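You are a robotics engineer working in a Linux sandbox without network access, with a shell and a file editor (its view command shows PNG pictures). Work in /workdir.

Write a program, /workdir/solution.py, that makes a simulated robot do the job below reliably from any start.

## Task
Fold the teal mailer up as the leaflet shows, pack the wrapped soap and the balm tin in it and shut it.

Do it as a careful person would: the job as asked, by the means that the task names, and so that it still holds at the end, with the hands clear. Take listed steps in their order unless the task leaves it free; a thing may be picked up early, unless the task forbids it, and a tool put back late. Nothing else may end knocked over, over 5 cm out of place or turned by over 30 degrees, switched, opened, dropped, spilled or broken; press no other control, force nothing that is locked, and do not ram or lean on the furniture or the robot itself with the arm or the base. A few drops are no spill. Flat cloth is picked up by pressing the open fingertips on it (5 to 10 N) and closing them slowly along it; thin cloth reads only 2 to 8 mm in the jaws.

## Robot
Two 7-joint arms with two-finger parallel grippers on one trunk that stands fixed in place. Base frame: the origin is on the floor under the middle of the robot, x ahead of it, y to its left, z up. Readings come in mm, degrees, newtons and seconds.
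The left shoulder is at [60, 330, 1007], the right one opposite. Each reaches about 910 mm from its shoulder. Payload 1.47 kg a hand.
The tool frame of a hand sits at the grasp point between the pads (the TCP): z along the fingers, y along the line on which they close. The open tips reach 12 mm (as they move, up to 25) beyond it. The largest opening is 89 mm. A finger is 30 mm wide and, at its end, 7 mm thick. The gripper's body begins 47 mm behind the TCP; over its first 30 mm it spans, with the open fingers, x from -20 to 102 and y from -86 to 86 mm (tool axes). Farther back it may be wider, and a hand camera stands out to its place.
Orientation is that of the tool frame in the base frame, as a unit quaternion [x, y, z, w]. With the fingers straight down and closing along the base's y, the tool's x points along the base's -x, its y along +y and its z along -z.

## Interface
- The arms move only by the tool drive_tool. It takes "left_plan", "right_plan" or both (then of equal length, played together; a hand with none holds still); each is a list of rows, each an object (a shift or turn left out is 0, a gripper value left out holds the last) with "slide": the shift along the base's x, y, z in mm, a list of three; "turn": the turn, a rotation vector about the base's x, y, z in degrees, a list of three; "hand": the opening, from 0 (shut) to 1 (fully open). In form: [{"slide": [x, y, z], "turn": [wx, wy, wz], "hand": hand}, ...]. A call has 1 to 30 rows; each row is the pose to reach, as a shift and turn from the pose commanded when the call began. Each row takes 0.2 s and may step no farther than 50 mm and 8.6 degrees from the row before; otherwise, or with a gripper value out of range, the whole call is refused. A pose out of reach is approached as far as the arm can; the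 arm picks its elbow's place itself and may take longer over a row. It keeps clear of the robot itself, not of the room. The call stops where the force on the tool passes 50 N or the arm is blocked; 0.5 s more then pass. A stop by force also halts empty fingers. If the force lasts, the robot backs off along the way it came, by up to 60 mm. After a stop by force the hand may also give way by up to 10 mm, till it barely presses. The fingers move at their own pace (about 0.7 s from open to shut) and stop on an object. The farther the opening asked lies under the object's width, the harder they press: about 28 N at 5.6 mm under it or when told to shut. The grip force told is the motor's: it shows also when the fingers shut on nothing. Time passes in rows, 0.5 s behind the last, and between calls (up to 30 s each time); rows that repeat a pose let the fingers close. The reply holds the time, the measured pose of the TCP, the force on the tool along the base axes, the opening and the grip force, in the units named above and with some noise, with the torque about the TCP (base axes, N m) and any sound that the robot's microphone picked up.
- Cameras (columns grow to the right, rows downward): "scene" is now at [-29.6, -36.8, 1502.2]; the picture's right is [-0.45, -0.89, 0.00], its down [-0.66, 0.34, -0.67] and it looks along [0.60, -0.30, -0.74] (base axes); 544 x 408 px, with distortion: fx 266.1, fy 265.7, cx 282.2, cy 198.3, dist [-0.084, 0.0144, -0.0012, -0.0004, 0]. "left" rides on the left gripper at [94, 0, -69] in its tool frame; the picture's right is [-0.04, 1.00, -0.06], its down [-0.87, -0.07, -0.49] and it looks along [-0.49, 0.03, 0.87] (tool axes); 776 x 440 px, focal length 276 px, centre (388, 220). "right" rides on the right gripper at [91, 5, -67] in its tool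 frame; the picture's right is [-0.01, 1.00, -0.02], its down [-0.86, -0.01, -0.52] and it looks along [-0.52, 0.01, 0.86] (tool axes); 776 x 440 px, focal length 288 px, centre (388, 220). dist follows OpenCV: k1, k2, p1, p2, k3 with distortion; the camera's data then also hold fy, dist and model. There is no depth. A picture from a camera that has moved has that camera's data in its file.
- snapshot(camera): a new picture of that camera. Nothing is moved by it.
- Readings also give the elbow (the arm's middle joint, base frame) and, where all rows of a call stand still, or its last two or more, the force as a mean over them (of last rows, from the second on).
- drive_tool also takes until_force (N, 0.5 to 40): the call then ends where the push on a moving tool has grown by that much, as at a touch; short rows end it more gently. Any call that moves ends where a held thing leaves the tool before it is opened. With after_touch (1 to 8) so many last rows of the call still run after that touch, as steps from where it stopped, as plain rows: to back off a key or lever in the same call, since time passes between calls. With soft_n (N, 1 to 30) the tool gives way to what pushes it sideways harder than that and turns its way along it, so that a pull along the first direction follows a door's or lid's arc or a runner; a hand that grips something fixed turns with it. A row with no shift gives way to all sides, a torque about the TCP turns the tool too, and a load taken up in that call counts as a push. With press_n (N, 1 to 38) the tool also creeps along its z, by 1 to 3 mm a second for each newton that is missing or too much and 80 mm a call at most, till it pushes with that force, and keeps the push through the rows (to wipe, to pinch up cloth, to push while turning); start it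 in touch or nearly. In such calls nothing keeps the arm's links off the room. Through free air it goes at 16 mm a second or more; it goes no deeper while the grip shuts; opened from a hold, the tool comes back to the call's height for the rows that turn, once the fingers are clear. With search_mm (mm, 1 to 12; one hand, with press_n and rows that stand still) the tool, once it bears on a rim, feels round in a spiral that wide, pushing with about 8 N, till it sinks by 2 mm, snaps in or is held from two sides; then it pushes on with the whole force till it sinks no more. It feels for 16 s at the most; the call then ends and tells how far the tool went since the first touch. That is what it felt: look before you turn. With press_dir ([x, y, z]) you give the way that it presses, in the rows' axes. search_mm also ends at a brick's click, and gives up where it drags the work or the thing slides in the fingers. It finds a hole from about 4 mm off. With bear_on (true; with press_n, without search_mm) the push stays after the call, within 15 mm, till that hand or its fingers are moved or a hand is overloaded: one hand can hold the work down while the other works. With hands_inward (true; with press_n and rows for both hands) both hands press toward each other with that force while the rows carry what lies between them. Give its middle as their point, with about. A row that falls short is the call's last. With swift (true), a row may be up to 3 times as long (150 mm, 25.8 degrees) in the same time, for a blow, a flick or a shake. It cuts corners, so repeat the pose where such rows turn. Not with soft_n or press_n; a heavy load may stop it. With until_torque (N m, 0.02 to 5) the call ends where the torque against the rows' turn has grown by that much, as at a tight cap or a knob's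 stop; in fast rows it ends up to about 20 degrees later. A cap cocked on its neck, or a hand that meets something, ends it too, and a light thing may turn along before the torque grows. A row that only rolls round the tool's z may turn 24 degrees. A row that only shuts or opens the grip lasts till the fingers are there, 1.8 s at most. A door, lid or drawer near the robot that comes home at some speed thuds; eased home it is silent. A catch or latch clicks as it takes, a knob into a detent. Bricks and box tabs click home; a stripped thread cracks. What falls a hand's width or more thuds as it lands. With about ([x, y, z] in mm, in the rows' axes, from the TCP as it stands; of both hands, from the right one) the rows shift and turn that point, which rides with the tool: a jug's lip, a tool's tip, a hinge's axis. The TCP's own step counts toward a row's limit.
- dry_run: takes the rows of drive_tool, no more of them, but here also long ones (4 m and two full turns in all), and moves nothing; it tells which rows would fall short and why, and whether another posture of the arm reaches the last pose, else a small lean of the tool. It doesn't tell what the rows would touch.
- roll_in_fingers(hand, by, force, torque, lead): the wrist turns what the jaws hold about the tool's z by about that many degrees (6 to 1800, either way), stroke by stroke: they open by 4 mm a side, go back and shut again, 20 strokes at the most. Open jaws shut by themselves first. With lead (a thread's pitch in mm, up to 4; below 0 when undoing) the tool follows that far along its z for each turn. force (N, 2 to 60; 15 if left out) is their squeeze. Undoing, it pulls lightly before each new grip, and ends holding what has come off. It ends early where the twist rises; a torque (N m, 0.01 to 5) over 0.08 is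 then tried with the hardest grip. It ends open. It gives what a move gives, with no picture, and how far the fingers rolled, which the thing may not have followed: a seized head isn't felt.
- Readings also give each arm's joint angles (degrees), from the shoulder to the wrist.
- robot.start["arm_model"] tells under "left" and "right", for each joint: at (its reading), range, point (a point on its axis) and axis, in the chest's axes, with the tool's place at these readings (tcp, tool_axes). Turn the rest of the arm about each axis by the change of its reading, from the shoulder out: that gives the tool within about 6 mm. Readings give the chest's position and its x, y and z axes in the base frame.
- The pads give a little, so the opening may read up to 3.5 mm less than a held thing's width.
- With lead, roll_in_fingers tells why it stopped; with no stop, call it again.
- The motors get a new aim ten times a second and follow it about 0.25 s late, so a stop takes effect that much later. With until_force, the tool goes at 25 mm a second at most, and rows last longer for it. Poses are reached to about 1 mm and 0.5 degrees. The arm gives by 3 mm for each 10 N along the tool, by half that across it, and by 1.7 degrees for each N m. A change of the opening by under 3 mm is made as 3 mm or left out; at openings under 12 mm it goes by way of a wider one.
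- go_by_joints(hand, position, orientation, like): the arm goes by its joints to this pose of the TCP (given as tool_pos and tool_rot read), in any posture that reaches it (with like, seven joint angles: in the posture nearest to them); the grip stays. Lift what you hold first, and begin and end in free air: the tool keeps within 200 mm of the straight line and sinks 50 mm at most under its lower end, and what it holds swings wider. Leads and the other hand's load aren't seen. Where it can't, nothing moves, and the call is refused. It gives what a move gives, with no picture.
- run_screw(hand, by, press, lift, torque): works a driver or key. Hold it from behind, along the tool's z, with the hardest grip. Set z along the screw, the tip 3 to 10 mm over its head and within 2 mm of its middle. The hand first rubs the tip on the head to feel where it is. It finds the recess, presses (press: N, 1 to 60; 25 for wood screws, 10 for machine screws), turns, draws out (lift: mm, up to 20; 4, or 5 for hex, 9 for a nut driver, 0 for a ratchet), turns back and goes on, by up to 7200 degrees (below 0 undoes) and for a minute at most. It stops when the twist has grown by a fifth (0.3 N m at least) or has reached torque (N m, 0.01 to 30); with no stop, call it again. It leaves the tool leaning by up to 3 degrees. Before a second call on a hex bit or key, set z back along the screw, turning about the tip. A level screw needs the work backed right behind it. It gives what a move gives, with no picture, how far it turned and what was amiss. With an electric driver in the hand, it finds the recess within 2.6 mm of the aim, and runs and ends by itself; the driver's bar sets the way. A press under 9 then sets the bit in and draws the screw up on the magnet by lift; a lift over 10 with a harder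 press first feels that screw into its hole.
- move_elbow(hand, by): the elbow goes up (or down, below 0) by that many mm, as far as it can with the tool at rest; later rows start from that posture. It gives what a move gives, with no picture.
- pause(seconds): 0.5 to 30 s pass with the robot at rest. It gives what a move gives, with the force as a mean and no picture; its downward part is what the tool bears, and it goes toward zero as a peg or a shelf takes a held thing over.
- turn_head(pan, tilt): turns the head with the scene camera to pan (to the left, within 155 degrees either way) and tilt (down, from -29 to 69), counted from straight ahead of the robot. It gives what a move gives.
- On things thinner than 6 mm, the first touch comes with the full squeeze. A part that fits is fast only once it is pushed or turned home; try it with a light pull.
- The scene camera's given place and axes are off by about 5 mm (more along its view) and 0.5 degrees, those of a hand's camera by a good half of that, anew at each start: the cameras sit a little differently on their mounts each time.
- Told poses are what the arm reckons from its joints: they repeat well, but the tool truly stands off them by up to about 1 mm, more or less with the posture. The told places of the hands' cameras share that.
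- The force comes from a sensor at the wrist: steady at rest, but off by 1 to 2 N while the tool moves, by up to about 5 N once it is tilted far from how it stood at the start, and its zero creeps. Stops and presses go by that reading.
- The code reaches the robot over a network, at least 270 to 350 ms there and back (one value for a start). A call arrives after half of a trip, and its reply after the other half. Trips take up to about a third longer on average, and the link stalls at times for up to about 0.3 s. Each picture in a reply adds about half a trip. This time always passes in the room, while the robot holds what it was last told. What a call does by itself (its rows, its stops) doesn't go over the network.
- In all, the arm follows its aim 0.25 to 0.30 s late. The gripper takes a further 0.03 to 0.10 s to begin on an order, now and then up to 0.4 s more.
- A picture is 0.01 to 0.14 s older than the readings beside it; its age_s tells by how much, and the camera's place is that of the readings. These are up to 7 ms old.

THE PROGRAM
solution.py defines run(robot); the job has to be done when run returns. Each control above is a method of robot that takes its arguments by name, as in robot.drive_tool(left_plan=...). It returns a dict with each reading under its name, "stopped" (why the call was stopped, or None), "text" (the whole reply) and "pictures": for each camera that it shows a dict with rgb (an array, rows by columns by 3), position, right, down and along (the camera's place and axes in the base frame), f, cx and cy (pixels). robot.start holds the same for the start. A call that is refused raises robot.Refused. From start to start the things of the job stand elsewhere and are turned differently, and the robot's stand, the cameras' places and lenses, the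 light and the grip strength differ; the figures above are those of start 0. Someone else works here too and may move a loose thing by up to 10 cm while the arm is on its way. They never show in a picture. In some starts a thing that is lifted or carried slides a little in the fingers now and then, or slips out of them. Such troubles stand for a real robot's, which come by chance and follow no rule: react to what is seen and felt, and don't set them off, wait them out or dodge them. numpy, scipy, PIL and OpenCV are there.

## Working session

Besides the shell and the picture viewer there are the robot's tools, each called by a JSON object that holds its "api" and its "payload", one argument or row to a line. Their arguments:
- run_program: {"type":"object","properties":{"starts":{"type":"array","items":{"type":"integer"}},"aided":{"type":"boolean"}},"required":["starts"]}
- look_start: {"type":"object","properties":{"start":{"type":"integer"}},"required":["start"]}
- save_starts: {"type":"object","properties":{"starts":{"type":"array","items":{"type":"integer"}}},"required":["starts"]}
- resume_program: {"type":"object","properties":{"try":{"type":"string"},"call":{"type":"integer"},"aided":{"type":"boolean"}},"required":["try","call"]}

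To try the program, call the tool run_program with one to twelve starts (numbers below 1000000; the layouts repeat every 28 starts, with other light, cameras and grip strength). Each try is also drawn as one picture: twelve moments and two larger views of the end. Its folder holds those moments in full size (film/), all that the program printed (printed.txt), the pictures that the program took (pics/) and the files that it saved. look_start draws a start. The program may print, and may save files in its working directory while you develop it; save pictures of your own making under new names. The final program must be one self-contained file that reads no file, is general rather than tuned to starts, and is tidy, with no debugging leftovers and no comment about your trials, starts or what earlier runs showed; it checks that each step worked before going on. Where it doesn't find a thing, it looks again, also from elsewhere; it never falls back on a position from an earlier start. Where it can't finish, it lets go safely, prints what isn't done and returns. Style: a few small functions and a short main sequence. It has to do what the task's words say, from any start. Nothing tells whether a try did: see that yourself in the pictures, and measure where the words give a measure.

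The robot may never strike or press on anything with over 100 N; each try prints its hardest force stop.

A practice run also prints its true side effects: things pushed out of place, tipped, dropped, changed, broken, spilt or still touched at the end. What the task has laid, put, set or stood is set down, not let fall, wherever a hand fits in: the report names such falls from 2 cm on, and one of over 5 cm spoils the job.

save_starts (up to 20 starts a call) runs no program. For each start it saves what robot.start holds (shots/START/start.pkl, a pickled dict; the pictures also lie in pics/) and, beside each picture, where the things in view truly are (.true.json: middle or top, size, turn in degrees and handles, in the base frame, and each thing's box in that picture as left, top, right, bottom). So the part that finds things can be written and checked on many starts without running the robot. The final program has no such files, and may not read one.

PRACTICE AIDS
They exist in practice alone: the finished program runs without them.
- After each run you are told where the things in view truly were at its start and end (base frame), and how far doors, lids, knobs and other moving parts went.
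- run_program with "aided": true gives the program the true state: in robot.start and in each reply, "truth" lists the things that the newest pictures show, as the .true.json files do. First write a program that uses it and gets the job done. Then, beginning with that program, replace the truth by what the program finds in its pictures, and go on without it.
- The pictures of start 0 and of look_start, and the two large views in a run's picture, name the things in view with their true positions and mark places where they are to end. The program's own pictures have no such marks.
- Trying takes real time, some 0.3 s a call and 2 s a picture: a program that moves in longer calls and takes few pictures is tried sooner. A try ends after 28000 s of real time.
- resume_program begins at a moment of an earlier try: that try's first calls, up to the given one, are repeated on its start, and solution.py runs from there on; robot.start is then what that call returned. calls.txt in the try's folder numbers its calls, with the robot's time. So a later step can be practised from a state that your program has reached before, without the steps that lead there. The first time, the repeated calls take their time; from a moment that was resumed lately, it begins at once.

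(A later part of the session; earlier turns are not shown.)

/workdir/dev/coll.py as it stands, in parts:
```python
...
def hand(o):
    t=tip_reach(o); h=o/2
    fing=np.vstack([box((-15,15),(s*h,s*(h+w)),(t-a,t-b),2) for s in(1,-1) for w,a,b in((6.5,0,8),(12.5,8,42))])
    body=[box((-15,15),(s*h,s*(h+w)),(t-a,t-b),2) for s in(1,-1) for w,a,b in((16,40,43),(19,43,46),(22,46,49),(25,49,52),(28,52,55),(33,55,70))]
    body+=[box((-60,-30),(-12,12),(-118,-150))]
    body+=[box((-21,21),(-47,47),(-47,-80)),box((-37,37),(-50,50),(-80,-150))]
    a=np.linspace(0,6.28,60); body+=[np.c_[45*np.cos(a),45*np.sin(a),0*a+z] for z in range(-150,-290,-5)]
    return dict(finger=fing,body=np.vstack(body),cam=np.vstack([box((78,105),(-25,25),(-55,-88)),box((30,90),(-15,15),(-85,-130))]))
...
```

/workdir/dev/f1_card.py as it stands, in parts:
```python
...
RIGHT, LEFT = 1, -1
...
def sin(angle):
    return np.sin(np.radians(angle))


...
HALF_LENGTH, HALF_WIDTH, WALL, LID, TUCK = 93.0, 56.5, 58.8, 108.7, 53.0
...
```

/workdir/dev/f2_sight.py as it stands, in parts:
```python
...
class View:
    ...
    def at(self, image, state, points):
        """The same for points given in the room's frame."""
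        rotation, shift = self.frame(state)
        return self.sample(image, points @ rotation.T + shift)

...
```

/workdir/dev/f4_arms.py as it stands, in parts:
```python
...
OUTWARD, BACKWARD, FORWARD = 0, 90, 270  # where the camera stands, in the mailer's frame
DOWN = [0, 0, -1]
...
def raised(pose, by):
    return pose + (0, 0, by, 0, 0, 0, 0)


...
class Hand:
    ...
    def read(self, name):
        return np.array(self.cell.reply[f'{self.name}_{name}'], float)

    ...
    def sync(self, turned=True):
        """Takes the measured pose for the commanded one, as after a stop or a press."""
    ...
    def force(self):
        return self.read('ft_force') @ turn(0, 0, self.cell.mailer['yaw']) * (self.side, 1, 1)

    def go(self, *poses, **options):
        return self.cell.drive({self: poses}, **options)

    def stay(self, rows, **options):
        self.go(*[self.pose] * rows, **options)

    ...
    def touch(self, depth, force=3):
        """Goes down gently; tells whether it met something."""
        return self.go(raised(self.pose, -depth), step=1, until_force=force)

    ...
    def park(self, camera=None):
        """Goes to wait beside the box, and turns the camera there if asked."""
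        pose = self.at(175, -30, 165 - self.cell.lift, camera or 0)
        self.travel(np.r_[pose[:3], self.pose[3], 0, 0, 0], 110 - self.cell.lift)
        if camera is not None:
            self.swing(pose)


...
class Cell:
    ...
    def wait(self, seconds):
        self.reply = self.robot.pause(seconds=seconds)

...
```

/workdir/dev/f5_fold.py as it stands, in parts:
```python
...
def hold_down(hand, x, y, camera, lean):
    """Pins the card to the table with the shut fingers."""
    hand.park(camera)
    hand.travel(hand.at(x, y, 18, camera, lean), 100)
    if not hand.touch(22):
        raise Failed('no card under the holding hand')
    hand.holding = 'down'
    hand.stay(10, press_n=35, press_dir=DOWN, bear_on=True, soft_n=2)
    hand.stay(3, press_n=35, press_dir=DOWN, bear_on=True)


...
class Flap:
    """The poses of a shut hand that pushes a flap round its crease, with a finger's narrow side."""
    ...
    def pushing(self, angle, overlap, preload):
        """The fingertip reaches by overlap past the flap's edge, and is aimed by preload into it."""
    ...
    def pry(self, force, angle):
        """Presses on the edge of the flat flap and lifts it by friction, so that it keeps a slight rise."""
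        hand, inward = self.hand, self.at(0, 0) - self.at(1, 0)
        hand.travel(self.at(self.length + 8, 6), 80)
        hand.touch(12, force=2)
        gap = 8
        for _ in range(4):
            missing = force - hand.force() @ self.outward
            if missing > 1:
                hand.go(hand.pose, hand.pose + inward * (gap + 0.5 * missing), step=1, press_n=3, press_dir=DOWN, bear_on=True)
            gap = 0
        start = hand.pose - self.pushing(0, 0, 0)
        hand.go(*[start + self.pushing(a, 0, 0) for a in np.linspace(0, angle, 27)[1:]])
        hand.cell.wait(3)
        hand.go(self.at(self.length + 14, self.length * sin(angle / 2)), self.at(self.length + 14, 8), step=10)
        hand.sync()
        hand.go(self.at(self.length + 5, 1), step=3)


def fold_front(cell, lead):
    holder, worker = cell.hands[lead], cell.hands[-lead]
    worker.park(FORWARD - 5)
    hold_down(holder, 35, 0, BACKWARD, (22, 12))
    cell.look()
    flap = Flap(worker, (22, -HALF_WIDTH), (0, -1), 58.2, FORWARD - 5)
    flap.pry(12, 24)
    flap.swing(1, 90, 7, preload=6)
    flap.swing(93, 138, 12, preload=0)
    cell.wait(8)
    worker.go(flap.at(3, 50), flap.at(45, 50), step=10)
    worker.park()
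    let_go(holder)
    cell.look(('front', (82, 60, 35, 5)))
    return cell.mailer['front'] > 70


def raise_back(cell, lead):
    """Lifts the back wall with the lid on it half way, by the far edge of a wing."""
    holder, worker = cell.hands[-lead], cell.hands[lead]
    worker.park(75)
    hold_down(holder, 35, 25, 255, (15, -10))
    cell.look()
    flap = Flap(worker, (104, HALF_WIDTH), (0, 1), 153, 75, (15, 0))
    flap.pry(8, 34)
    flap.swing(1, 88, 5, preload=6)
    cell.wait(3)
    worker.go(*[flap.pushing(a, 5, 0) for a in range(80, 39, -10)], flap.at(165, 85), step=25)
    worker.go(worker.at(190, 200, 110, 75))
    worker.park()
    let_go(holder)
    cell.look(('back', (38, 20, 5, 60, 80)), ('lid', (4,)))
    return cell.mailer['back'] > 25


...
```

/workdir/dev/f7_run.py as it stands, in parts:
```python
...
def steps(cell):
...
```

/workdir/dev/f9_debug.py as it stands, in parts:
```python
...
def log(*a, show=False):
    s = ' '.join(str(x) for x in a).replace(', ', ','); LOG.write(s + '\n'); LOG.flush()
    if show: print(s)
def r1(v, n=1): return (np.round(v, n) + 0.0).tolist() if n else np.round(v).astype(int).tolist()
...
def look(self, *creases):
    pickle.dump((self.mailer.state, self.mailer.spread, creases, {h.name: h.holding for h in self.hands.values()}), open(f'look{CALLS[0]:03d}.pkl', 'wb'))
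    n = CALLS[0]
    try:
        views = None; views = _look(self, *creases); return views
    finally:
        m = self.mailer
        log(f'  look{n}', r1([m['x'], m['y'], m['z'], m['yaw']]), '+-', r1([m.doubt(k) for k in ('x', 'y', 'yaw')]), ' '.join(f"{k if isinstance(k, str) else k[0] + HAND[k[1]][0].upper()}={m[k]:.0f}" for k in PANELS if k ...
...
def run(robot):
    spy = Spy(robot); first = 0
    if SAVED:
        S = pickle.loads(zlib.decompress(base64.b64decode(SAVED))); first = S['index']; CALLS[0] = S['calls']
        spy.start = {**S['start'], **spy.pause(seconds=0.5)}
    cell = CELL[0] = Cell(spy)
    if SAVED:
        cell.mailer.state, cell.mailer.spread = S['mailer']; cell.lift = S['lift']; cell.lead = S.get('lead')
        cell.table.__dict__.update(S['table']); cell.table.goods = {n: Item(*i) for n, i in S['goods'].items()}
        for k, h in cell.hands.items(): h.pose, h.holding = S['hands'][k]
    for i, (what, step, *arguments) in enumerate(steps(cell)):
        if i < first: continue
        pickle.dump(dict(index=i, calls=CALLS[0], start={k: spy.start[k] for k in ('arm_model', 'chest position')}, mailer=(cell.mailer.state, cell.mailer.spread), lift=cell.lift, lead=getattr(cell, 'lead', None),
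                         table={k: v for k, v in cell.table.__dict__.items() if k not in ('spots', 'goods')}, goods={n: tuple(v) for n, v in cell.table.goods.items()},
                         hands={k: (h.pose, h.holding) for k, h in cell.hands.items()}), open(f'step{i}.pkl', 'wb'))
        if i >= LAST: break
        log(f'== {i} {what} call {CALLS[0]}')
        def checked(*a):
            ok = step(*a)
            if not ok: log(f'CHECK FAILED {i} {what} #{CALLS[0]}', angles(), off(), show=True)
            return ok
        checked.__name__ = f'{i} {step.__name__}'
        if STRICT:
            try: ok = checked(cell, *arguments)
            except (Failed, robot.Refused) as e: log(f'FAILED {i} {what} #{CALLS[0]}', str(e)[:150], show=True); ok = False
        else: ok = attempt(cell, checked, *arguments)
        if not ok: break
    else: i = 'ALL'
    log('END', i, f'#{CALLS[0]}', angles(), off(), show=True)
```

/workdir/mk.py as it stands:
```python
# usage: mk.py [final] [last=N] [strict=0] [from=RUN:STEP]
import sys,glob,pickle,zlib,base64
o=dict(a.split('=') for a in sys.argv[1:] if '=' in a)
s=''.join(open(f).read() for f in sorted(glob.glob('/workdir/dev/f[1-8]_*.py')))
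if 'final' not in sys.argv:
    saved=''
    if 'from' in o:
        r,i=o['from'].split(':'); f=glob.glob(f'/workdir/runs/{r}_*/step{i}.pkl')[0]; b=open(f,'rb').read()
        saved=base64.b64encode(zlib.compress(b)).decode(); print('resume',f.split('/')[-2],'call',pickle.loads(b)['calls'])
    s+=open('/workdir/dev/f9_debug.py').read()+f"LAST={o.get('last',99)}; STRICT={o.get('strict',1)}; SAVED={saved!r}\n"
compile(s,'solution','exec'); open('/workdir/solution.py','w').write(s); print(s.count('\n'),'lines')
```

```bash
cd /workdir && for d in runs/066*; do echo $d; sed -n '/^== 2/,$p' $d/log.txt | cut -c1-170 | sed 's/ q\[[^]]*\]//g'; done
```

```text
runs/066_start16
== 2 lay the card ready call 15
#16 36s slide_stroke/travel:646 l[240.1,46.9,170.0] F[0.1,-0.1,0.3] o0  D[0,0,0] 0
#17 38s slide_stroke/travel:646 r[121.9,0.0,110.0] F[0.0,-0.2,-0.5] o89  D[0,0,0] 0
#18 41s slide_stroke/swing:653 r[121.6,-0.1,110.0] F[0.2,-0.4,-0.2] o89  D[0,0,0] 0
#19 44s slide_stroke/travel:646 r[122.3,-0.3,9.8] F[0.1,-0.1,0.1] o89  D[0,0,0] 0
#20 46s slide_stroke/touch:635 r[122.2,0.3,3.0] F[0.2,0.3,0.3] o89  D[0,0,0] 0
#21 48s lay_ready/slide_stroke:830 r[121.9,0.9,2.8] F[0.5,-2.8,12.7] o89  D[0,0,0] 0
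#22 50s lay_ready/slide_stroke:831 r[115.0,-10.0,2.1] F[2.1,3.1,11.3] o90  D[-5,4,0] -6
#23 51s slide_stroke/rise:638 r[114.2,-17.3,54.6] F[0.3,-0.3,0.3] o89  D[-6,3,0] -6
  !#23 slide_stroke/rise:638 stopped in row 3 (right hand): the held thing left the tool; the commanded pose is now the measured one
#24 52s slide_stroke/rise:638 r[114.7,-9.8,110.5] F[0.0,0.1,0.1] o89  D[-6,3,0] -6
#25 54s slide_stroke/swing:653 r[121.9,6.7,110.5] F[-0.1,0.0,0.0] o89  D[1,3,0] 2
#26 57s slide_stroke/travel:646 r[237.3,82.9,169.7] F[0.2,0.4,-0.2] o0  D[1,3,0] 2
  look26 [497.1,-178.4,732.9,-101.8] +- [0.3,0.3,0.1]  c0.02 |  D[0,0,0] -0
== 3 fold the front wall call 29
#30 62s park/travel:646 l[174.7,-29.9,164.6] F[-0.3,0.2,-0.1] o0  D[0,0,0] -0
#31 66s park/swing:653 l[174.5,-30.0,164.9] F[0.1,0.2,-0.1] o0  D[0,0,0] -0
#32 68s park/travel:646 r[174.9,-30.0,165.2] F[0.4,-0.1,0.1] o0  D[0,0,0] -0
#33 70s park/swing:653 r[174.9,-30.0,165.1] F[0.4,0.1,-0.3] o0  D[0,0,0] -0
#34 73s hold_down/travel:646 r[35.1,-0.1,17.4] F[0.3,0.2,0.1] o0  D[0,0,0] -0
#35 76s hold_down/touch:635 r[34.8,0.3,7.4] F[0.0,0.0,1.1] o0  D[0,0,0] -0
#36 79s fold_front/hold_down:859 r[34.9,0.9,5.0] F[-0.4,-2.5,32.4] o0  D[-1,1,0] -0
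#37 81s fold_front/hold_down:860 r[35.0,0.9,4.9] F[0.0,-3.6,34.5] o0  D[-1,1,0] -0
  look37 [497.3,-177.4,732.9,-101.8] +- [0.2,0.3,0.1]  c0.02 |  D[0,1,0] -0
#40 86s pry/travel:646 l[22.6,-137.4,5.8] F[0.1,0.2,-0.2] o0  D[0,1,0] -0
#41 88s pry/touch:635 l[21.7,-137.0,0.3] F[-0.1,0.5,0.3] o0  D[0,1,0] -0
#42 92s fold_front/pry:958 l[22.0,-129.7,0.2] F[2.7,-10.5,4.7] o0  D[0,1,0] -0
#43 94s fold_front/pry:958 l[22.1,-129.7,0.2] F[1.9,-9.7,2.7] o0  D[0,1,0] -0
#44 95s fold_front/pry:958 l[22.1,-129.6,0.2] F[1.5,-11.5,3.4] o0  D[0,1,0] -0
#45 101s fold_front/pry:961 l[23.3,-123.1,21.1] F[-0.2,1.2,0.4] o0 fw=3 D[1,3,0] -1
  !#45 fold_front/pry:961 stopped in row 26 (right hand): the force on the tool passed its limit at 50 N (the readings are from after the stop); the commanded pose is now
FAILED 3 fold the front wall #45 stopped in row 26 (right hand): the force on the tool passed its limit at 50 N (the readings are from after the stop); the commanded pose
END 3 #45 fw=3 D[1,3,0] -1
runs/066_start21
== 2 lay the card ready call 15
#16 37s slide_stroke/travel:646 r[160.8,-166.5,169.8] F[0.4,-0.1,0.1] o0  D[0,0,-1] 0
#17 40s slide_stroke/travel:646 l[122.1,0.9,109.4] F[-0.1,0.0,0.1] o89  D[0,0,-1] 0
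#18 42s slide_stroke/swing:653 l[121.7,0.1,109.7] F[0.0,-0.1,-0.1] o89  D[0,0,-1] 0
#19 44s slide_stroke/travel:646 l[122.3,0.4,10.0] F[0.0,-0.1,0.2] o89  D[0,0,-1] 0
#20 46s slide_stroke/touch:635 l[121.6,0.2,3.2] F[0.2,-0.1,0.8] o89  D[0,0,-1] 0
#21 48s lay_ready/slide_stroke:830 l[121.3,0.4,2.8] F[4.7,-0.7,14.1] o89  D[0,0,-1] 0
#22 52s lay_ready/slide_stroke:831 l[84.0,60.1,2.3] F[4.0,2.6,11.1] o90  D[25,15,-1] -18
#23 54s slide_stroke/rise:638 l[84.5,56.3,56.6] F[0.0,-0.2,-0.1] o89  D[25,15,-1] -18
  !#23 slide_stroke/rise:638 stopped in row 3 (left hand): the held thing left the tool; the commanded pose is now the measured one
#24 55s slide_stroke/rise:638 l[84.5,59.9,109.9] F[0.0,-0.1,0.1] o89  D[25,15,-1] -18
#25 57s slide_stroke/swing:653 l[123.6,3.0,110.6] F[-0.3,-0.1,0.1] o89  D[-5,7,-1] 6
#26 60s slide_stroke/travel:646 l[239.6,53.9,169.5] F[-0.1,0.1,0.3] o0  D[-5,7,-1] 6
  look26 [590.8,135.2,734.2,-51.9] +- [0.3,0.3,0.1]  c0.02 |  D[-1,1,-1] -0
#30 64s slide_stroke/travel:646 r[184.0,-130.6,169.9] F[0.3,0.4,0.0] o0  D[-1,1,-1] -0
#31 67s slide_stroke/travel:646 l[122.6,-0.8,110.1] F[-0.1,-0.1,0.1] o89  D[-1,1,-1] -0
#32 69s slide_stroke/swing:653 l[121.9,-0.1,110.1] F[0.0,0.0,0.2] o89  D[-1,1,-1] -0
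#33 71s slide_stroke/travel:646 l[122.3,0.0,9.7] F[-0.1,-0.1,0.1] o89  D[-1,1,-1] -0
#34 74s slide_stroke/touch:635 l[122.2,0.4,3.1] F[-0.3,0.0,0.4] o89  D[-1,1,-1] -0
#35 76s lay_ready/slide_stroke:830 l[121.9,0.7,2.7] F[4.6,-3.1,15.0] o89  D[-1,1,-1] -0
#36 78s lay_ready/slide_stroke:831 l[108.9,7.3,2.2] F[4.6,2.1,11.8] o90  D[11,-6,-1] -6
#37 80s slide_stroke/rise:638 l[109.1,2.3,102.1] F[-0.1,-0.4,-0.3] o89  D[12,-6,-1] -6
#38 82s slide_stroke/swing:653 l[122.9,0.2,102.0] F[-0.2,-0.1,0.2] o89  D[-2,8,-1] 2
#39 83s travel/rise:638 l[122.9,-0.3,110.0] F[-0.3,-0.2,0.0] o89  D[-2,8,-1] 2
#40 85s slide_stroke/travel:646 l[240.0,47.9,170.5] F[-0.3,0.1,0.0] o0  D[-2,8,-1] 2
  look40 [592.2,121.8,734.2,-57.9] +- [0.3,0.3,0.1]  c0.02 |  D[0,1,-1] -0
== 3 fold the front wall call 43
#44 90s park/travel:646 r[174.7,-30.6,164.6] F[0.2,0.3,-0.2] o0  D[0,1,-1] -0
#45 95s park/swing:653 r[174.4,-30.3,165.0] F[0.6,0.4,0.2] o0  D[0,1,-1] -0
#46 97s park/travel:646 l[174.9,-30.8,164.6] F[-0.1,0.3,0.1] o0  D[0,1,-1] -0
#47 99s park/swing:653 l[175.0,-29.9,165.1] F[0.0,0.0,0.2] o0  D[0,1,-1] -0
#48 102s hold_down/travel:646 l[34.8,-0.6,18.1] F[-0.2,-0.1,0.2] o0  D[0,1,-1] -0
#49 106s hold_down/touch:635 l[34.7,0.1,7.2] F[-0.3,-0.2,1.3] o0  D[0,1,-1] -0
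#50 108s fold_front/hold_down:859 l[33.8,1.5,5.3] F[1.1,-1.0,33.1] o0  D[1,2,-1] -0
#51 110s fold_front/hold_down:860 l[33.8,1.5,5.3] F[1.4,-2.3,35.3] o0  D[1,2,-1] -0
  look51 [594.8,122.0,734.2,-57.9] +- [0.2,0.2,0.1]  c0.01 |  D[0,0,-1] -0
#54 114s pry/travel:646 r[22.1,-138.2,6.0] F[0.6,0.3,-0.1] o0  D[0,0,-1] -0
#55 117s pry/touch:635 r[22.8,-137.3,0.3] F[0.3,0.5,0.0] o0  D[0,0,-1] -0
#56 121s fold_front/pry:958 r[22.0,-129.8,0.5] F[0.5,-11.1,4.6] o0  D[0,0,-1] -0
#57 127s fold_front/pry:961 r[22.2,-118.5,26.5] F[0.5,0.4,0.0] o0  D[0,2,-1] 1
#58 131s fold_front/pry:962  D[0,2,-1] 1
#59 132s fold_front/pry:963 r[22.5,-138.0,10.0] F[0.4,0.5,0.2] o0  D[0,2,-1] 1
#60 134s fold_front/pry:965 r[21.8,-134.6,1.3] F[0.2,0.2,0.2] o0  D[0,2,-1] 1
#61 141s fold_front/swing:947 r[21.7,-73.9,52.1] F[0.1,0.3,0.2] o0  D[0,2,-1] 1
#62 142s fold_front/swing:947 r[21.8,-70.7,52.8] F[0.2,0.3,0.2] o0  D[0,2,-1] 1
#63 146s fold_front/swing:947 r[21.6,-35.8,33.9] F[0.3,0.3,0.2] o0  D[0,2,-1] 1
#64 155s checked/fold_front:977  D[0,2,-1] 1
#65 159s checked/fold_front:978 r[21.9,-116.0,49.9] F[0.4,0.2,0.0] o0  D[0,2,-1] 1
#66 160s travel/rise:638 r[21.5,-115.6,109.2] F[0.3,0.3,-0.2] o0  D[0,2,-1] 1
#67 163s park/travel:646 r[175.6,-29.8,165.6] F[0.4,0.5,0.1] o0  D[0,2,-1] 1
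#68 165s fold_front/let_go:914 l[40.0,-5.4,6.4] F[1.0,-0.2,3.2] o0  D[-4,-3,-1] 1
#69 167s travel/rise:638 l[39.9,-6.1,109.8] F[-0.3,-0.2,0.1] o0  D[-4,-3,-1] 1
#70 169s park/travel:646 l[174.9,-29.5,165.0] F[-0.3,-0.1,0.1] o0  D[-4,-3,-1] 1
  look70 [590.0,124.0,734.2,-57.1] +- [0.2,0.2,0.1] front=1 c0.01 |  D[0,0,-1] 0
CHECK FAILED 3 fold the front wall #73  D[0,0,-1] 0
END 3 #73  D[0,0,-1] 0
```

```bash
cd /workdir && for r in runs/0{18,19,20,21,22,23,24,25,26,27,28}*; do echo "== $r $(wc -l < $r/calls.txt)"; grep -o 'fw=[0-9]*' $r/printed.txt $r/log.txt 2>/dev/null | sed 's/.*fw=//' | uniq | tr '\n' ' '; echo; done
```

```text
== runs/018_start14 17

== runs/019_start14 28

== runs/020_start14 42

== runs/021_start14 51

== runs/022_start16 24
4 
== runs/023_start16 22

== runs/024_start16 32
2 4 5 6 7 8 9 10 11 12 
== runs/025_start16 44
2 
== runs/026_start16 28
4 8 12 16 20 24 8 
== runs/027_start16 56
8 6 14 23 33 63 94 113 127 131 135 138 139 82 
== runs/028_start16 68
82 
```

```bash
cd /workdir && for r in 026 027; do sed -n '/^def run/,$p' runs/${r}_start16/solution.py; cut -c1-170 runs/${r}_start16/printed.txt; done; grep -n "def hold" -A12 dev/base2.py; sed -n '/^def run/,$p' runs/025_start16/solution.py; cut -c1-170 runs/025_start16/printed.txt
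```

```text
def run(robot):
    b=Bot(robot); b.snap('scene'); b.fr(); W=b.W
    k=-1; P=lambda y,z:W(k,(22,y-15,z),270); z0=0
    Y=rotz(b.yaw).apply([0,1,0])
    b.go(1,*[b.v[1]]*3,press_n=38,press_dir=[0,0,-1],bear_on=True,tag='hold')
    b.go(k,*[b.v[k]]*5,press_n=12,press_dir=Y.tolist(),bear_on=True,tag='press')
    for j in range(8):
        b.go(k,b.v[k]+A(0,0,4,0,0,0,0),step=1,press_n=12,press_dir=Y.tolist(),bear_on=True,tag='lift')
    b.say('',[1])
    arc=lambda a:P(-56.5-58.5*cs(a)-1.5*sn(a),z0+58.5*sn(a)-2)
    b.go(k,*[arc(a) for a in range(40,56,5)],step=3,tag='55')
    b.go(k,P(-58,47),step=5,tag='90')
    if b.ang('front wall')<50: return
    for a in(110,125,130,135): b.go(k,P(-56.5-46*cs(a)-1.5*sn(a),1.5+46*sn(a)-1.5*cs(a)),step=4,tag=f'a{a}')
    b.pause(8,'held',[k,1])
    b.go(k,P(-60,50),P(-100,50),step=10,tag='rel')
    b.up(-1,100); b.up(1,100); b.snap('scene'); b.say('')
33.1 hold r[34.8,-0.5,4.4] F[1.0,-2.6,37.5] o0  M[494,-183,734] -96 t0
35.0 press l[21.1,-130.4,0.4] F[3.4,-13.0,5.5] o0  M[494,-183,734] -96 t0
36.6 lift l[21.3,-130.3,1.1] F[1.0,-10.4,-0.4] o0  M[494,-183,734] -96 t0
38.3 lift l[21.3,-130.0,4.1] F[2.1,-11.6,-0.5] o0 fw=4 M[494,-183,734] -96 t0
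39.9 lift l[21.3,-129.5,8.7] F[2.1,-11.1,-1.3] o0 fw=8 M[494,-183,734] -96 t0
41.5 lift l[21.6,-128.7,12.1] F[1.7,-10.9,-1.4] o0 fw=12 M[494,-183,734] -96 t0
43.2 lift l[21.8,-127.3,16.0] F[1.4,-10.5,-1.7] o0 fw=16 M[494,-183,734] -97 t0
44.8 lift l[21.7,-126.0,20.2] F[1.9,-10.4,-0.9] o0 fw=20 M[495,-183,734] -97 t0
46.4 lift l[22.0,-124.0,24.8] F[2.0,-10.9,0.0] o0 fw=24 M[495,-183,734] -97 t0
48.1 lift l[22.5,-113.5,31.8] F[-0.2,0.0,-0.4] o0 fw=8 M[495,-183,734] -97 t0
48.1  r[35.1,0.3,4.4] F[0.8,-2.1,37.2] o0 fw=8 M[495,-183,734] -97 t0
50.7 55 l[21.2,-101.1,46.9] F[-0.2,0.1,0.0] o0 fw=8 M[495,-183,734] -97 t0
53.1 90 l[21.2,-68.1,47.6] F[-0.0,0.0,0.2] o0 fw=8 M[495,-183,734] -97 t0
def run(robot):
    b=Bot(robot); b.snap('scene'); b.fr(); W=b.W
    k=-1; P=lambda y,z:W(k,(22,y-15,z),270); z0=0
    Y=rotz(b.yaw).apply([0,1,0])
    b.go(k,P(-122,40),P(-122,10)); b.go(k,P(-122,1.5),P(-118,1.5),step=3,tag='low')
    b.go(k,*[b.v[k]]*8,press_n=9,press_dir=Y.tolist(),bear_on=True,tag='press')
    for j in range(3):
        b.go(k,b.v[k]+A(0,0,9,0,0,0,0),step=1.5,press_n=9,press_dir=Y.tolist(),bear_on=True,tag='lift')
    arc=lambda a:P(-56.5-58.5*cs(a)-1.5*sn(a),z0+58.5*sn(a)-6)
    b.go(k,*[arc(a) for a in range(45,61,5)],step=3,tag='60')
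    b.go(k,P(-58,47),step=5,tag='90')
    if b.ang('front wall')<50: return
    for a in(110,125,130,135,140): b.go(k,P(-56.5-46*cs(a)-1.5*sn(a),1.5+46*sn(a)-1.5*cs(a)),step=4,tag=f'a{a}')
    b.pause(8,'held',[k,1])
    b.go(k,P(-60,50),P(-100,50),step=10,tag='rel')
    b.up(-1,100); b.up(1,100); b.snap('scene'); b.say(''); b.fr()
    k=1; P=lambda y,z:W(k,(100,y+15,z),90,(15,0))
    b.travel(k,P(222,8),100)
    b.hold(-1,(35,25,3),270,(15,-15))
    b.go(k,P(222,-6),step=1,until_force=2,tag='table'); z0=b.tip(k)[2]; b.verbose=False
    b.go(k,P(222,z0+1),P(217,z0+.5),tag='free')
    b.snap('right','r1')
57.1 low l[21.9,-133.5,1.5] F[0.0,0.2,0.2] o0 fw=8 M[495,-183,734] -97 t0
59.6 press l[21.4,-130.1,0.3] F[2.9,-10.2,3.3] o0 fw=6 M[495,-183,734] -97 t0
61.6 lift l[21.5,-128.5,8.4] F[0.2,-8.2,0.3] o0 fw=14 M[495,-183,734] -97 t0
63.6 lift l[21.5,-125.8,16.8] F[0.8,-6.3,-1.0] o0 fw=23 M[495,-183,734] -97 t0
65.7 lift l[21.6,-121.6,26.0] F[0.2,-5.6,-1.0] o0 fw=33 M[495,-183,734] -97 t0
68.5 60 l[21.6,-99.2,47.0] F[-0.4,-4.3,0.9] o0 fw=63 M[495,-183,734] -97 t0
70.5 90 l[21.2,-69.7,49.3] F[-0.2,-3.2,0.9] o0 fw=94 M[495,-183,734] -97 t0
72.2 a110 l[21.3,-53.4,47.5] F[0.0,-3.2,0.7] o0 fw=113 M[495,-183,734] -97 t0
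73.8 a125 l[21.5,-42.9,41.9] F[-0.3,-3.3,0.9] o0 fw=127 M[495,-183,734] -97 t0
75.0 a130 l[21.6,-39.9,40.2] F[-0.2,-3.3,0.8] o0 fw=131 M[495,-183,734] -97 t0
76.2 a135 l[21.6,-36.5,38.4] F[0.2,-3.8,2.2] o0 fw=135 M[495,-183,734] -97 t0
77.5 a140 l[21.5,-34.2,36.4] F[1.3,-5.8,4.1] o0 fw=138 lfe=-6 rfe=-6 M[495,-183,734] -97 t0
86.3 held l[21.4,-33.8,36.0] F[0.7,-4.9,3.6] o0 r[35.1,0.5,4.4] F[0.6,-1.0,36.3] o0 fw=139 lfe=-8 rfe=-8 M[495,-183,734] -97 t0
89.7 rel l[22.0,-108.6,52.0] F[-0.1,0.3,0.2] o0 fw=82 M[495,-183,734] -97 t0
92.7  fw=82 M[489,-184,734] -97 t0
108.9 hold l[34.3,29.4,6.4] F[2.2,-1.1,33.5] o0 fw=82 M[492,-185,734] -97 t0
110.2 table r[100.9,228.5,3.1] F[0.9,1.3,2.8] o0 fw=82 M[492,-185,734] -97 t0
112.2 free r[100.5,231.7,3.0] F[0.2,0.2,-0.1] o0 fw=82 M[492,-185,734] -97 t0
99:    def hold(s,k,p,cam,lean,z=100,o=0,n=35):
100-        s.travel(k,s.W(k,A(*p)+(0,0,14),cam,lean,o),z)
101-        s.go(k,s.W(k,A(*p)-(0,0,8),cam,lean,o),step=1.5,until_force=3)
102-        s.go(k,*[s.v[k]]*10,press_n=n,press_dir=[0,0,-1],bear_on=True,soft_n=2)
103-        s.go(k,*[s.v[k]]*3,press_n=n,press_dir=[0,0,-1],bear_on=True,tag='hold')
104-    def release(s,k,z=100):
105-        s.go(k,*[s.v[k]]*8,press_n=1,press_dir=[0,0,-1],soft_n=1,tag='released'); s.up(k,z)
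106-    def look(s,tag='look'): s.snap('scene'); s.fr(); s.say(tag)
def run(robot):
    b=Bot(robot); b.snap('scene'); b.fr(); W=b.W
    b.v[1][6]=b.v[-1][6]=0; b.sync(1); b.sync(-1)
    k=-1; P=lambda y,z:W(k,(22,y-15,z),270); z0=0
    Y=rotz(b.yaw).apply([0,1,0])
    b.go(k,b.v[k]+A(0,0,4,0,0,0,0),step=.5,press_n=7,press_dir=Y.tolist(),bear_on=True,tag='lift')
    b.go(k,b.v[k]+A(0,0,20,0,0,0,0),step=1,press_n=7,press_dir=Y.tolist(),bear_on=True,tag='lift')
    arc=lambda a:P(-56.5-58.5*cs(a)-1.5*sn(a),z0+58.5*sn(a)-2)
    b.go(k,*[arc(a) for a in range(35,56,5)],step=3,tag='55')
    b.go(k,P(-58,47),step=5,tag='90')
    for a in(110,125,130,135): b.go(k,P(-56.5-46*cs(a)-1.5*sn(a),1.5+46*sn(a)-1.5*cs(a)),step=4,tag=f'a{a}')
    b.pause(8,'held',[k,1])
    b.go(k,P(-60,50),P(-100,50),step=10,tag='rel')
    b.up(-1,100); b.up(1,100); b.snap('scene'); b.fr(); b.verbose=True
    k=1; P=lambda y,z:W(k,(100,y+15,z),90,(15,0))
    b.travel(k,P(222,8),100)
    b.hold(-1,(35,25,3),270,(15,-15))
    b.go(k,P(222,-6),step=1,until_force=2,tag='table'); z0=b.tip(k)[2]; b.verbose=False
    b.go(k,P(222,z0+1),P(217,z0+.5),tag='free')
    b.go(k,*[b.v[k]]*10,press_n=5,press_dir=(-Y).tolist(),bear_on=True,tag='press')
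    b.go(k,b.v[k]+A(0,0,4,0,0,0,0),step=.5,press_n=5,press_dir=(-Y).tolist(),bear_on=True,tag='lift')
    b.go(k,b.v[k]+A(0,0,20,0,0,0,0),step=1,press_n=5,press_dir=(-Y).tolist(),bear_on=True,tag='lift')
    arc=lambda a:P(56.5+153*cs(a)+1.5*sn(a),z0+153*sn(a)-2)
    b.go(k,*[arc(a) for a in range(15,46,5)],step=4,tag='45')
    b.go(k,*[arc(a) for a in range(50,81,5)],step=8,tag='80')
    b.snap('scene'); b.say('')
34.1 lift l[21.3,-130.5,2.4] F[0.3,-6.4,-0.7] o0 fw=2 M[494,-183,734] -96 t0
39.0 lift l[22.1,-103.5,24.3] F[-0.0,-0.2,0.0] o0  M[494,-183,734] -96 t0
42.8 55 l[21.7,-103.5,46.4] F[-0.0,0.0,0.1] o0  M[494,-183,734] -96 t0
45.0 90 l[21.5,-70.0,47.9] F[0.2,0.2,0.0] o0  M[494,-183,734] -96 t0
46.7 a110 l[22.0,-54.2,44.8] F[-0.1,0.0,0.2] o0  M[494,-183,734] -96 t0
48.3 a125 l[21.7,-42.8,40.7] F[-0.4,0.3,0.0] o0  M[494,-183,734] -96 t0
49.5 a130 l[22.1,-40.0,37.8] F[-0.1,-0.2,0.2] o0  M[494,-183,734] -96 t0
50.8 a135 l[21.4,-37.3,36.1] F[0.1,-0.2,0.2] o0  M[494,-183,734] -96 t0
59.5 held l[21.2,-37.4,36.0] F[-0.1,0.0,0.1] o0 r[34.8,-0.3,4.4] F[0.3,-2.6,36.1] o0  M[494,-183,734] -96 t0
62.8 rel l[21.5,-111.8,50.0] F[0.1,-0.0,0.3] o0  M[494,-183,734] -96 t0
80.6 hold l[33.1,28.8,6.2] F[1.9,-0.6,33.3] o0 q[36,42,10,102,-4,15,-141]  M[492,-185,734] -97 t0
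81.9 table r[100.8,230.1,2.7] F[0.6,1.4,2.3] o0 q[-8,49,7,81,12,51,-4]  M[492,-185,734] -97 t0
83.9 free r[100.3,231.6,2.1] F[0.1,-0.2,0.5] o0  M[492,-185,734] -97 t0
86.7 press r[100.8,222.8,3.4] F[0.1,1.8,2.5] o0  M[492,-185,734] -97 t0
89.2 lift r[100.9,212.8,5.1] F[0.3,0.2,-0.1] o0  M[492,-185,734] -97 t0
94.0 lift r[101.2,171.3,25.1] F[0.5,0.3,-0.2] o0  M[492,-185,734] -97 t0
103.1 45 r[100.6,178.4,109.6] F[0.1,0.1,-0.4] o0  M[492,-185,734] -97 t0
106.8 80 r[101.0,97.3,151.6] F[0.4,0.6,0.1] o0  M[492,-185,734] -97 t0
106.8   M[492,-185,734] -97 t0
```

```bash
cd /workdir && grep -l " pry " runs/*/printed.txt | head; for f in $(grep -l " pry " runs/*/printed.txt | head -5); do echo $f; grep -B4 -A3 " pry " $f | cut -c1-150 | sed 's/ q\[[^]]*\]//g' | head -14; done
```

```text
runs/034_start16/printed.txt
runs/036_start16/printed.txt
runs/047_start16/printed.txt
runs/034_start16/printed.txt
110.0 look fw=82 M[491,-185,734] -97 t0
119.5 slide r[105.1,225.8,-0.4] F[0.7,8.3,2.2] o0 fw=82 M[490,-185,734] -97 t0
123.0 pry r[105.9,217.7,42.7] F[1.3,7.0,0.9] o0 bw=10 fw=82 l=9 rlw=6 M[489,-184,734] -98 t0
126.4 pry r[105.9,198.4,83.5] F[1.0,6.3,1.7] o0 bw=21 fw=82 l=16 rlw=7 M[489,-184,734] -98 t0
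133.0 let go bw=5 fw=82 l=2 rlw=1 M[489,-184,734] -98 t0
139.5 swing r[104.2,180.7,102.9] F[0.7,2.4,-0.6] o0 bw=34 fw=82 l=15 rlw=3 M[489,-184,734] -98 t0
143.6 swing r[103.6,78.5,148.4] F[0.6,1.9,-0.6] o0 bw=78 fw=82 l=14 rlw=5 M[489,-184,734] -98 t0
runs/036_start16/printed.txt
248.2 held r[74.7,-28.4,23.8] F[1.5,0.9,0.1] o0 bw=77 fw=80 l=5 rbe=80 rfe=139 M[478,-177,734] -98 t0
251.4 rel r[174.1,-9.6,69.3] F[0.6,0.6,0.1] o0 bw=77 fw=79 rbe=80 rfe=81 rlw=2 M[478,-177,734] -98 t0
251.4 look bw=77 fw=79 rbe=80 rfe=81 rlw=2 M[478,-177,734] -98 t0
261.9 slide r[231.3,0.2,-0.3] F[9.1,0.1,1.9] o0 bw=77 fw=79 l=5 rbe=80 rfe=81 M[478,-177,734] -98 t0
265.3 pry r[224.3,0.4,34.8] F[6.2,-0.0,0.9] o0 bw=77 fw=79 l=5 rbe=80 rfe=81 riw=11 row=6 rwt=12 M[478,-177,734] -98 t0
268.7 pry r[206.1,0.5,66.8] F[0.8,0.0,0.0] o0 bw=77 fw=79 l=5 rbe=80 rlw=2 M[478,-177,734] -98 t0
274.9 let go bw=77 fw=79 l=5 rbe=80 rfe=81 M[478,-177,734] -98 t0
280.6 swing r[194.2,0.5,82.1] F[3.4,0.8,1.2] o0 bw=77 fw=79 l=5 rbe=80 riw=14 rlw=2 row=29 rwt=18 M[478,-177,734] -98 t0
283.5 swing r[150.8,0.2,110.4] F[2.2,0.6,0.3] o0 bw=77 fw=79 rbe=80 rfe=81 riw=10 rlw=1 row=58 rwt=15 M[478,-177,734] -98 t0
runs/047_start16/printed.txt
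joints -1 [42.0, 30.0, -2.0, 83.0, 1.0, 67.0, 108.0] 0.0 [40.0, 31.0, 0.0, 82.0, 0.0, 67.0, 108.0] None
493.1 look bw=88 fw=90 lbe=78 lfe=82 l=4 riw=90 row=90 rwt=91 tf=-1 M[479,-189,734] -112 t0
502.8 slide l[230.0,0.4,0.0] F[4.1,-1.4,3.4] o0 bw=88 fw=90 lbe=78 l=4 riw=90 row=90 rwt=91 M[479,-190,734] -112 t0
504.2 slide l[229.8,0.7,0.1] F[5.7,-0.7,3.4] o0 bw=88 fw=90 lbe=78 l=4 riw=90 row=90 rwt=91 M[478,-190,734] -112 t0
507.7 pry l[226.2,0.6,25.9] F[4.4,0.0,1.0] o0 bw=88 fw=90 lbe=78 liw=6 low=6 lwt=7 l=4 riw=90 row=90 rwt=91 M[478,-191,734] -112 t0
511.1 pry l[215.9,-0.3,52.1] F[3.7,0.4,1.5] o0 bw=88 fw=90 lbe=78 liw=12 low=13 lwt=13 l=4 riw=90 row=90 rwt=91 M[478,-190,734] -112 t0
516.9 let go bw=88 fw=90 lbe=78 l=4 riw=90 row=90 rwt=91 M[479,-189,734] -112 t0
523.6 swing l[193.5,-0.0,80.7] F[0.2,0.1,0.4] o0 bw=88 fw=90 lbe=78 lfe=82 riw=90 row=90 rwt=91 M[479,-189,734] -112 t0
526.5 swing l[149.2,-0.0,109.7] F[-0.0,0.4,0.3] o0 bw=88 fw=90 lbe=78 lfe=82 l=4 riw=90 row=90 rwt=91 M[479,-189,734] -112 t0
```

```bash
cd /workdir && python3 - <<'E'
s=open('mk.py').read()
s=s.replace("compile(s,","    if 'exp' in o: s+=open(o['exp']).read()\ncompile(s,")
open('mk.py','w').write(s)
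s=open('dev/f9_debug.py').read()
s=s.replace("    for i, (what, step, *arguments) in enumerate(steps(cell)):","    if 'experiment' in globals() and not experiment(cell): return\n    for i, (what, step, *arguments) in enumerate(steps(cell)):")
open('dev/f9_debug.py','w').write(s)
E
cat > lg.sh <<'E'
#!/bin/bash
# lg.sh RUN [from-step] [q]
for d in /workdir/runs/$1*; do echo $(basename $d); if [ -n "$2" ]; then sed -n "/^== $2 /,\$p" $d/log.txt; else cat $d/log.txt; fi | if [ -z "$3" ]; then sed 's/ q\[[^]]*\]//g'; else cat; fi | sed 's/ [0-9]*s [a-z_]*\// /' | cut -c1-175; done
E
chmod +x lg.sh
cat > /tmp/e.py <<'E'
def experiment(cell):
    w=cell.hands[RIGHT]; h=cell.hands[LEFT]; h.holding='down'
    w.pose=w.at(22,-130,0,265); w.sync(); h.pose=h.at(35,0,5,90,(22,12)); h.sync()
    for i in range(6): w.go(raised(w.pose,1),step=1)
    cell.look()
    for cam,lean,N in ((270,0,12),(265,0,12),(270,-5,12)):
        P=lambda y,z: w.at(22,y-15,z+15*sin(-lean),cam,(0,lean))
        Y=(P(1,0)-P(0,0))
        w.go(P(-128,8)); w.sync(); w.go(P(-121,5)); w.touch(10,2)
        w.go(w.pose,w.pose+Y*8,step=1,press_n=3,press_dir=DOWN,bear_on=True)
        w.stay(5,press_n=N,press_dir=Y[:3].tolist(),bear_on=True)
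        for i in range(4): w.go(raised(w.pose,2),step=1,press_n=N,press_dir=Y[:3].tolist(),bear_on=True)
        log('holder',r1(h.force()))
E
python3 - <<'E'
import shutil,glob
s=open('/workdir/mk.py').read()
s=s.replace("f'/workdir/runs/{r}_*/step{i}.pkl'","f'/workdir/runs/{r}*/step{i}.pkl'")
open('/workdir/mk.py','w').write(s)
E
python3 mk.py from=066_start21:3 exp=/tmp/e.py
```

```text
resume 066_start21 call 43
1263 lines
```

{"api": "resume_program", "payload": {
  "try": "066_start21",
  "call": 56,
  "aided": true
}}

```text
start 21: the program ran to its end; ended at 173 s after 36 calls; force stops 0; side effects: gift box is still touched; gift box front is still touched; picture: runs/067_start21/film.png
truly, at the start (base frame, mm): teal mailer middle [562.0, 138.0, 735.0], turned -34.0 degrees; wrapped soap middle [809.0, -56.0, 743.0], turned 170.0 degrees; teal mailer inside top [564.0, 141.0, 737.0], turned -34.0 degrees; balm tin middle [606.0, -74.0, 742.0], turned -16.0 degrees; teal mailer left wall top middle [433.0, 225.0, 735.0], turned to 0.0 degrees (shut 90.0, open 0.0); teal mailer left inner wall middle [406.0, 244.0, 735.0], turned to 0.0 degrees (shut 90.0, open 0.0); teal mailer left outer wall middle [460.0, 207.0, 735.0], turned to -0.0 degrees (shut 90.0, open 0.0); teal mailer left front ear middle [420.0, 132.0, 735.0], turned to -0.0 degrees (shut 90.0, open 0.0); teal mailer left back ear middle [515.0, 273.0, 735.0], turned to 0.0 degrees (shut 90.0, open 0.0); teal mailer front wall middle [514.0, 67.0, 735.0], turned to 0.0 degrees (shut 90.0, open 0.0); teal mailer back wall middle [611.0, 209.0, 735.0], turned to -0.0 degrees (shut 90.0, open 0.0); teal mailer left lid wing middle [573.0, 338.0, 735.0], turned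 to 0.0 degrees (shut 90.0, open 0.0); teal mailer right front ear middle [610.0, 3.0, 735.0], turned to -0.0 degrees (shut 90.0, open 0.0); scrap tin middle [407.0, 440.0, 748.0], turned -82.0 degrees; teal mailer lid middle [658.0, 279.0, 735.0], turned to -0.0 degrees (shut 90.0, open 0.0); teal mailer right outer wall middle [664.0, 69.0, 735.0], turned to -0.0 degrees (shut 90.0, open 0.0)
truly, at the end (base frame, mm): teal mailer middle [598.0, 124.0, 735.0], turned -56.0 degrees; wrapped soap middle [809.0, -56.0, 743.0], turned 170.0 degrees; teal mailer inside top [601.0, 127.0, 737.0], turned -56.0 degrees; balm tin middle [606.0, -74.0, 742.0], turned -16.0 degrees; teal mailer front wall middle [527.0, 77.0, 736.0], turned to 1.8 degrees (shut 90.0, open 0.0); teal mailer left outer wall middle [530.0, 227.0, 735.0], turned to 0.1 degrees (shut 90.0, open 0.0); teal mailer back wall middle [670.0, 172.0, 735.0], turned to 0.0 degrees (shut 90.0, open 0.0); teal mailer right front ear middle [592.0, -18.0, 736.0], turned to 0.0 degrees (shut 90.0, open 0.0); teal mailer left back ear middle [605.0, 267.0, 735.0], turned to 0.1 degrees (shut 90.0, open 0.0); teal mailer left wall top middle [512.0, 254.0, 735.0], turned to 0.2 degrees (shut 90.0, open 0.0); teal mailer left front ear middle [464.0, 173.0, 736.0], turned to 0.0 degrees (shut 90.0, open 0.0); teal mailer left inner wall middle [494.0, 281.0, 736.0], turned to -0.0 degrees (shut 90.0, open 0.0); teal mailer right outer wall middle [666.0, 22.0, 735.0], turned to 0.0 degrees (shut 90.0, open 0.0); teal mailer lid middle [740.0, 219.0, 735.0], turned to -0.0 degrees (shut 90.0, open 0.0); teal mailer left lid wing middle [683.0, 306.0, 735.0], turned to 0.0 degrees (shut 90.0, open 0.0); teal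 mailer right back ear middle [732.0, 76.0, 735.0], turned to 0.0 degrees (shut 90.0, open 0.0)
truly, parts that move: teal mailer left wall top turns from 90 (shut) to 0 (open) degrees: 0 at the start, 0 to 0.2 on the way, 0.2 at the end; teal mailer left inner wall turns from 90 (shut) to 0 (open) degrees: 0 at the start, 0 to 0 on the way, -0 at the end; teal mailer left outer wall turns from 90 (shut) to 0 (open) degrees: -0 at the start, -0 to 0.1 on the way, 0.1 at the end; teal mailer left front ear turns from 90 (shut) to 0 (open) degrees: -0 at the start, -0 to -0 on the way, 0 at the end; teal mailer left back ear turns from 90 (shut) to 0 (open) degrees: 0 at the start, 0 to 0.1 on the way, 0.1 at the end; teal mailer front wall turns from 90 (shut) to 0 (open) degrees: 0 at the start, 0 to 3.9 on the way, 1.8 at the end; teal mailer back wall turns from 90 (shut) to 0 (open) degrees: -0 at the start, -0 to -0 on the way, 0 at the end; teal mailer left lid wing turns from 90 (shut) to 0 (open) degrees: 0 at the start, 0 to 0 on the way, 0 at the end
```

```bash
cd /workdir && ./lg.sh 067
```

```text
067_start21
#45 experiment:1254 r[23.4,-127.5,0.6] F[0.1,-9.1,1.2] o0  D[1,2,-1] -0
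#46 experiment:1254 r[23.3,-127.6,0.9] F[0.0,-8.4,-0.2] o0  D[1,2,-1] -0
#47 experiment:1254 r[23.5,-127.6,1.2] F[0.0,-8.4,-0.4] o0  D[1,2,-1] -0
#48 experiment:1254 r[23.5,-127.4,2.4] F[0.0,-7.9,0.3] o0  D[1,2,-1] -0
#49 experiment:1254 r[23.3,-127.2,3.4] F[-0.2,-7.8,0.0] o0 fw=3 D[1,2,-1] -0
#50 experiment:1254 r[23.4,-127.3,4.4] F[0.3,-7.8,-0.6] o0 fw=4 D[1,2,-1] -0
  look50 [595.9,123.0,734.2,-57.5] +- [0.4,0.4,0.1]  c0.06 | fw=4 D[0,-1,-1] -0
#53 experiment:1259 r[22.8,-135.8,10.4] F[0.7,0.2,0.6] o0  D[0,-1,-1] -0
#54 experiment:1259 r[21.9,-136.1,4.3] F[0.5,0.2,0.2] o0  D[0,-1,-1] -0
#55 touch:635 r[21.4,-137.5,0.3] F[0.2,0.1,0.1] o0  D[0,-1,-1] -0
#56 experiment:1260 r[21.3,-131.0,0.2] F[1.2,-7.3,4.9] o0  D[0,-1,-1] -0
#57 experiment:1261 r[21.3,-130.9,0.4] F[1.2,-12.7,6.2] o0  D[0,-1,-1] -0
#58 experiment:1262 r[21.3,-130.9,0.4] F[0.7,-11.6,4.5] o0  D[0,-1,-1] -0
#59 experiment:1262 r[21.3,-130.9,0.4] F[1.4,-10.3,1.3] o0  D[0,-1,-1] -0
#60 experiment:1262 r[21.4,-130.5,1.3] F[1.1,-10.4,-0.4] o0  D[0,-1,-1] -0
#61 experiment:1262 r[22.5,-128.4,4.1] F[2.3,-8.9,-0.9] o0 fw=4 D[0,1,-1] 1
holder [0.9,-0.6,34.4]
#62 experiment:1259 r[21.6,-136.0,11.9] F[0.5,0.5,0.2] o0  D[0,1,-1] 1
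#63 experiment:1259 r[21.0,-135.8,5.2] F[0.4,0.1,0.1] o0  D[0,1,-1] 1
#64 touch:635 r[21.0,-136.1,0.2] F[0.2,0.5,0.0] o0  D[0,1,-1] 1
#65 experiment:1260 r[21.2,-128.9,0.2] F[-0.2,-2.6,2.9] o0  D[0,1,-1] 1
#66 experiment:1261 r[21.2,-128.6,0.3] F[1.2,-11.4,7.2] o0  D[0,1,-1] 1
#67 experiment:1262 r[21.2,-128.6,0.3] F[0.6,-9.1,3.8] o0  D[0,1,-1] 1
#68 experiment:1262 r[21.2,-128.6,0.4] F[1.3,-11.4,3.4] o0  D[0,1,-1] 1
#69 experiment:1262 r[21.3,-128.2,0.4] F[0.8,-11.3,0.6] o0  D[0,1,-1] 1
#70 experiment:1262 r[21.3,-128.1,2.2] F[0.8,-10.6,-0.7] o0  D[0,1,-1] 1
holder [0.5,-0.3,34.0]
#71 experiment:1259 r[22.3,-135.0,14.6] F[0.7,0.3,0.2] o0  D[0,1,-1] 1
#72 experiment:1259 r[21.9,-135.5,6.2] F[0.2,0.2,0.0] o0  D[0,1,-1] 1
#73 touch:635 r[21.8,-136.1,1.6] F[0.3,0.3,0.2] o0  D[0,1,-1] 1
#74 experiment:1260 r[21.6,-128.1,1.6] F[0.0,-0.8,1.9] o0  D[0,1,-1] 1
#75 experiment:1261 r[21.6,-128.1,1.3] F[1.1,-10.8,7.5] o0  D[0,1,-1] 1
#76 experiment:1262 r[21.6,-128.1,1.3] F[0.5,-11.7,6.3] o0  D[0,1,-1] 1
#77 experiment:1262 r[21.6,-128.0,1.3] F[0.1,-9.7,2.5] o0  D[0,1,-1] 1
#78 experiment:1262 r[21.7,-128.0,1.3] F[0.8,-10.5,0.4] o0  D[0,1,-1] 1
#79 experiment:1262 r[22.5,-126.2,2.9] F[0.8,-9.6,-0.4] o0  D[0,2,-1] 2
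holder [0.9,0.1,33.9]
```

```bash
cd /workdir && python3 - <<'E'
s=open('dev/f5_fold.py').read()
old=s[s.index("        gap = 8\n"):s.index("        hand.cell.wait(3)\n        hand.go(self.at(self.length + 14")]
s=s.replace(old,'''        hand.go(hand.pose, hand.pose + inward * (8 + 0.4 * force), step=1, press_n=3, press_dir=DOWN, bear_on=True)
        for first in np.linspace(0, angle, 4, endpoint=False):
            missing = force - hand.force() @ self.outward
            start = hand.pose + inward * np.clip(0.5 * missing, 0, 3) - self.pushing(first, 0, 0)
            hand.go(*[start + self.pushing(first + a, 0, 0) for a in np.linspace(0, angle / 4, 8)])
''')
s=s.replace('''    flap = Flap(worker, (22, -HALF_WIDTH), (0, -1), 58.2, FORWARD - 5)
    flap.pry(12, 24)
''','''    Flap(worker, (-30, -HALF_WIDTH), (0, -1), 58.2, FORWARD - 3).pry(16, 32)
    flap = Flap(worker, (22, -HALF_WIDTH), (0, -1), 58.2, FORWARD - 3)
    worker.go(flap.at(72, 6), flap.at(64, 1), step=8)
''').replace("worker.park(FORWARD - 5)","worker.park(FORWARD - 3)")
s=s.replace("        hand.go(self.at(self.length + 5, 1), step=3)\n","")
s=s.replace('''    flap.pry(8, 34)
''','''    flap.pry(8, 34)
    worker.go(flap.at(158, 1), step=3)
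''')
s=s.replace("hold_down(holder, 35, 25, 255, (15, -10))","hold_down(holder, 15, 15, 255, (15, -10))")
s=s.replace("press_n=35","press_n=32")
open('dev/f5_fold.py','w').write(s)
E
python3 mk.py from=066_start21:3
```

```text
resume 066_start21 call 43
1248 lines
```

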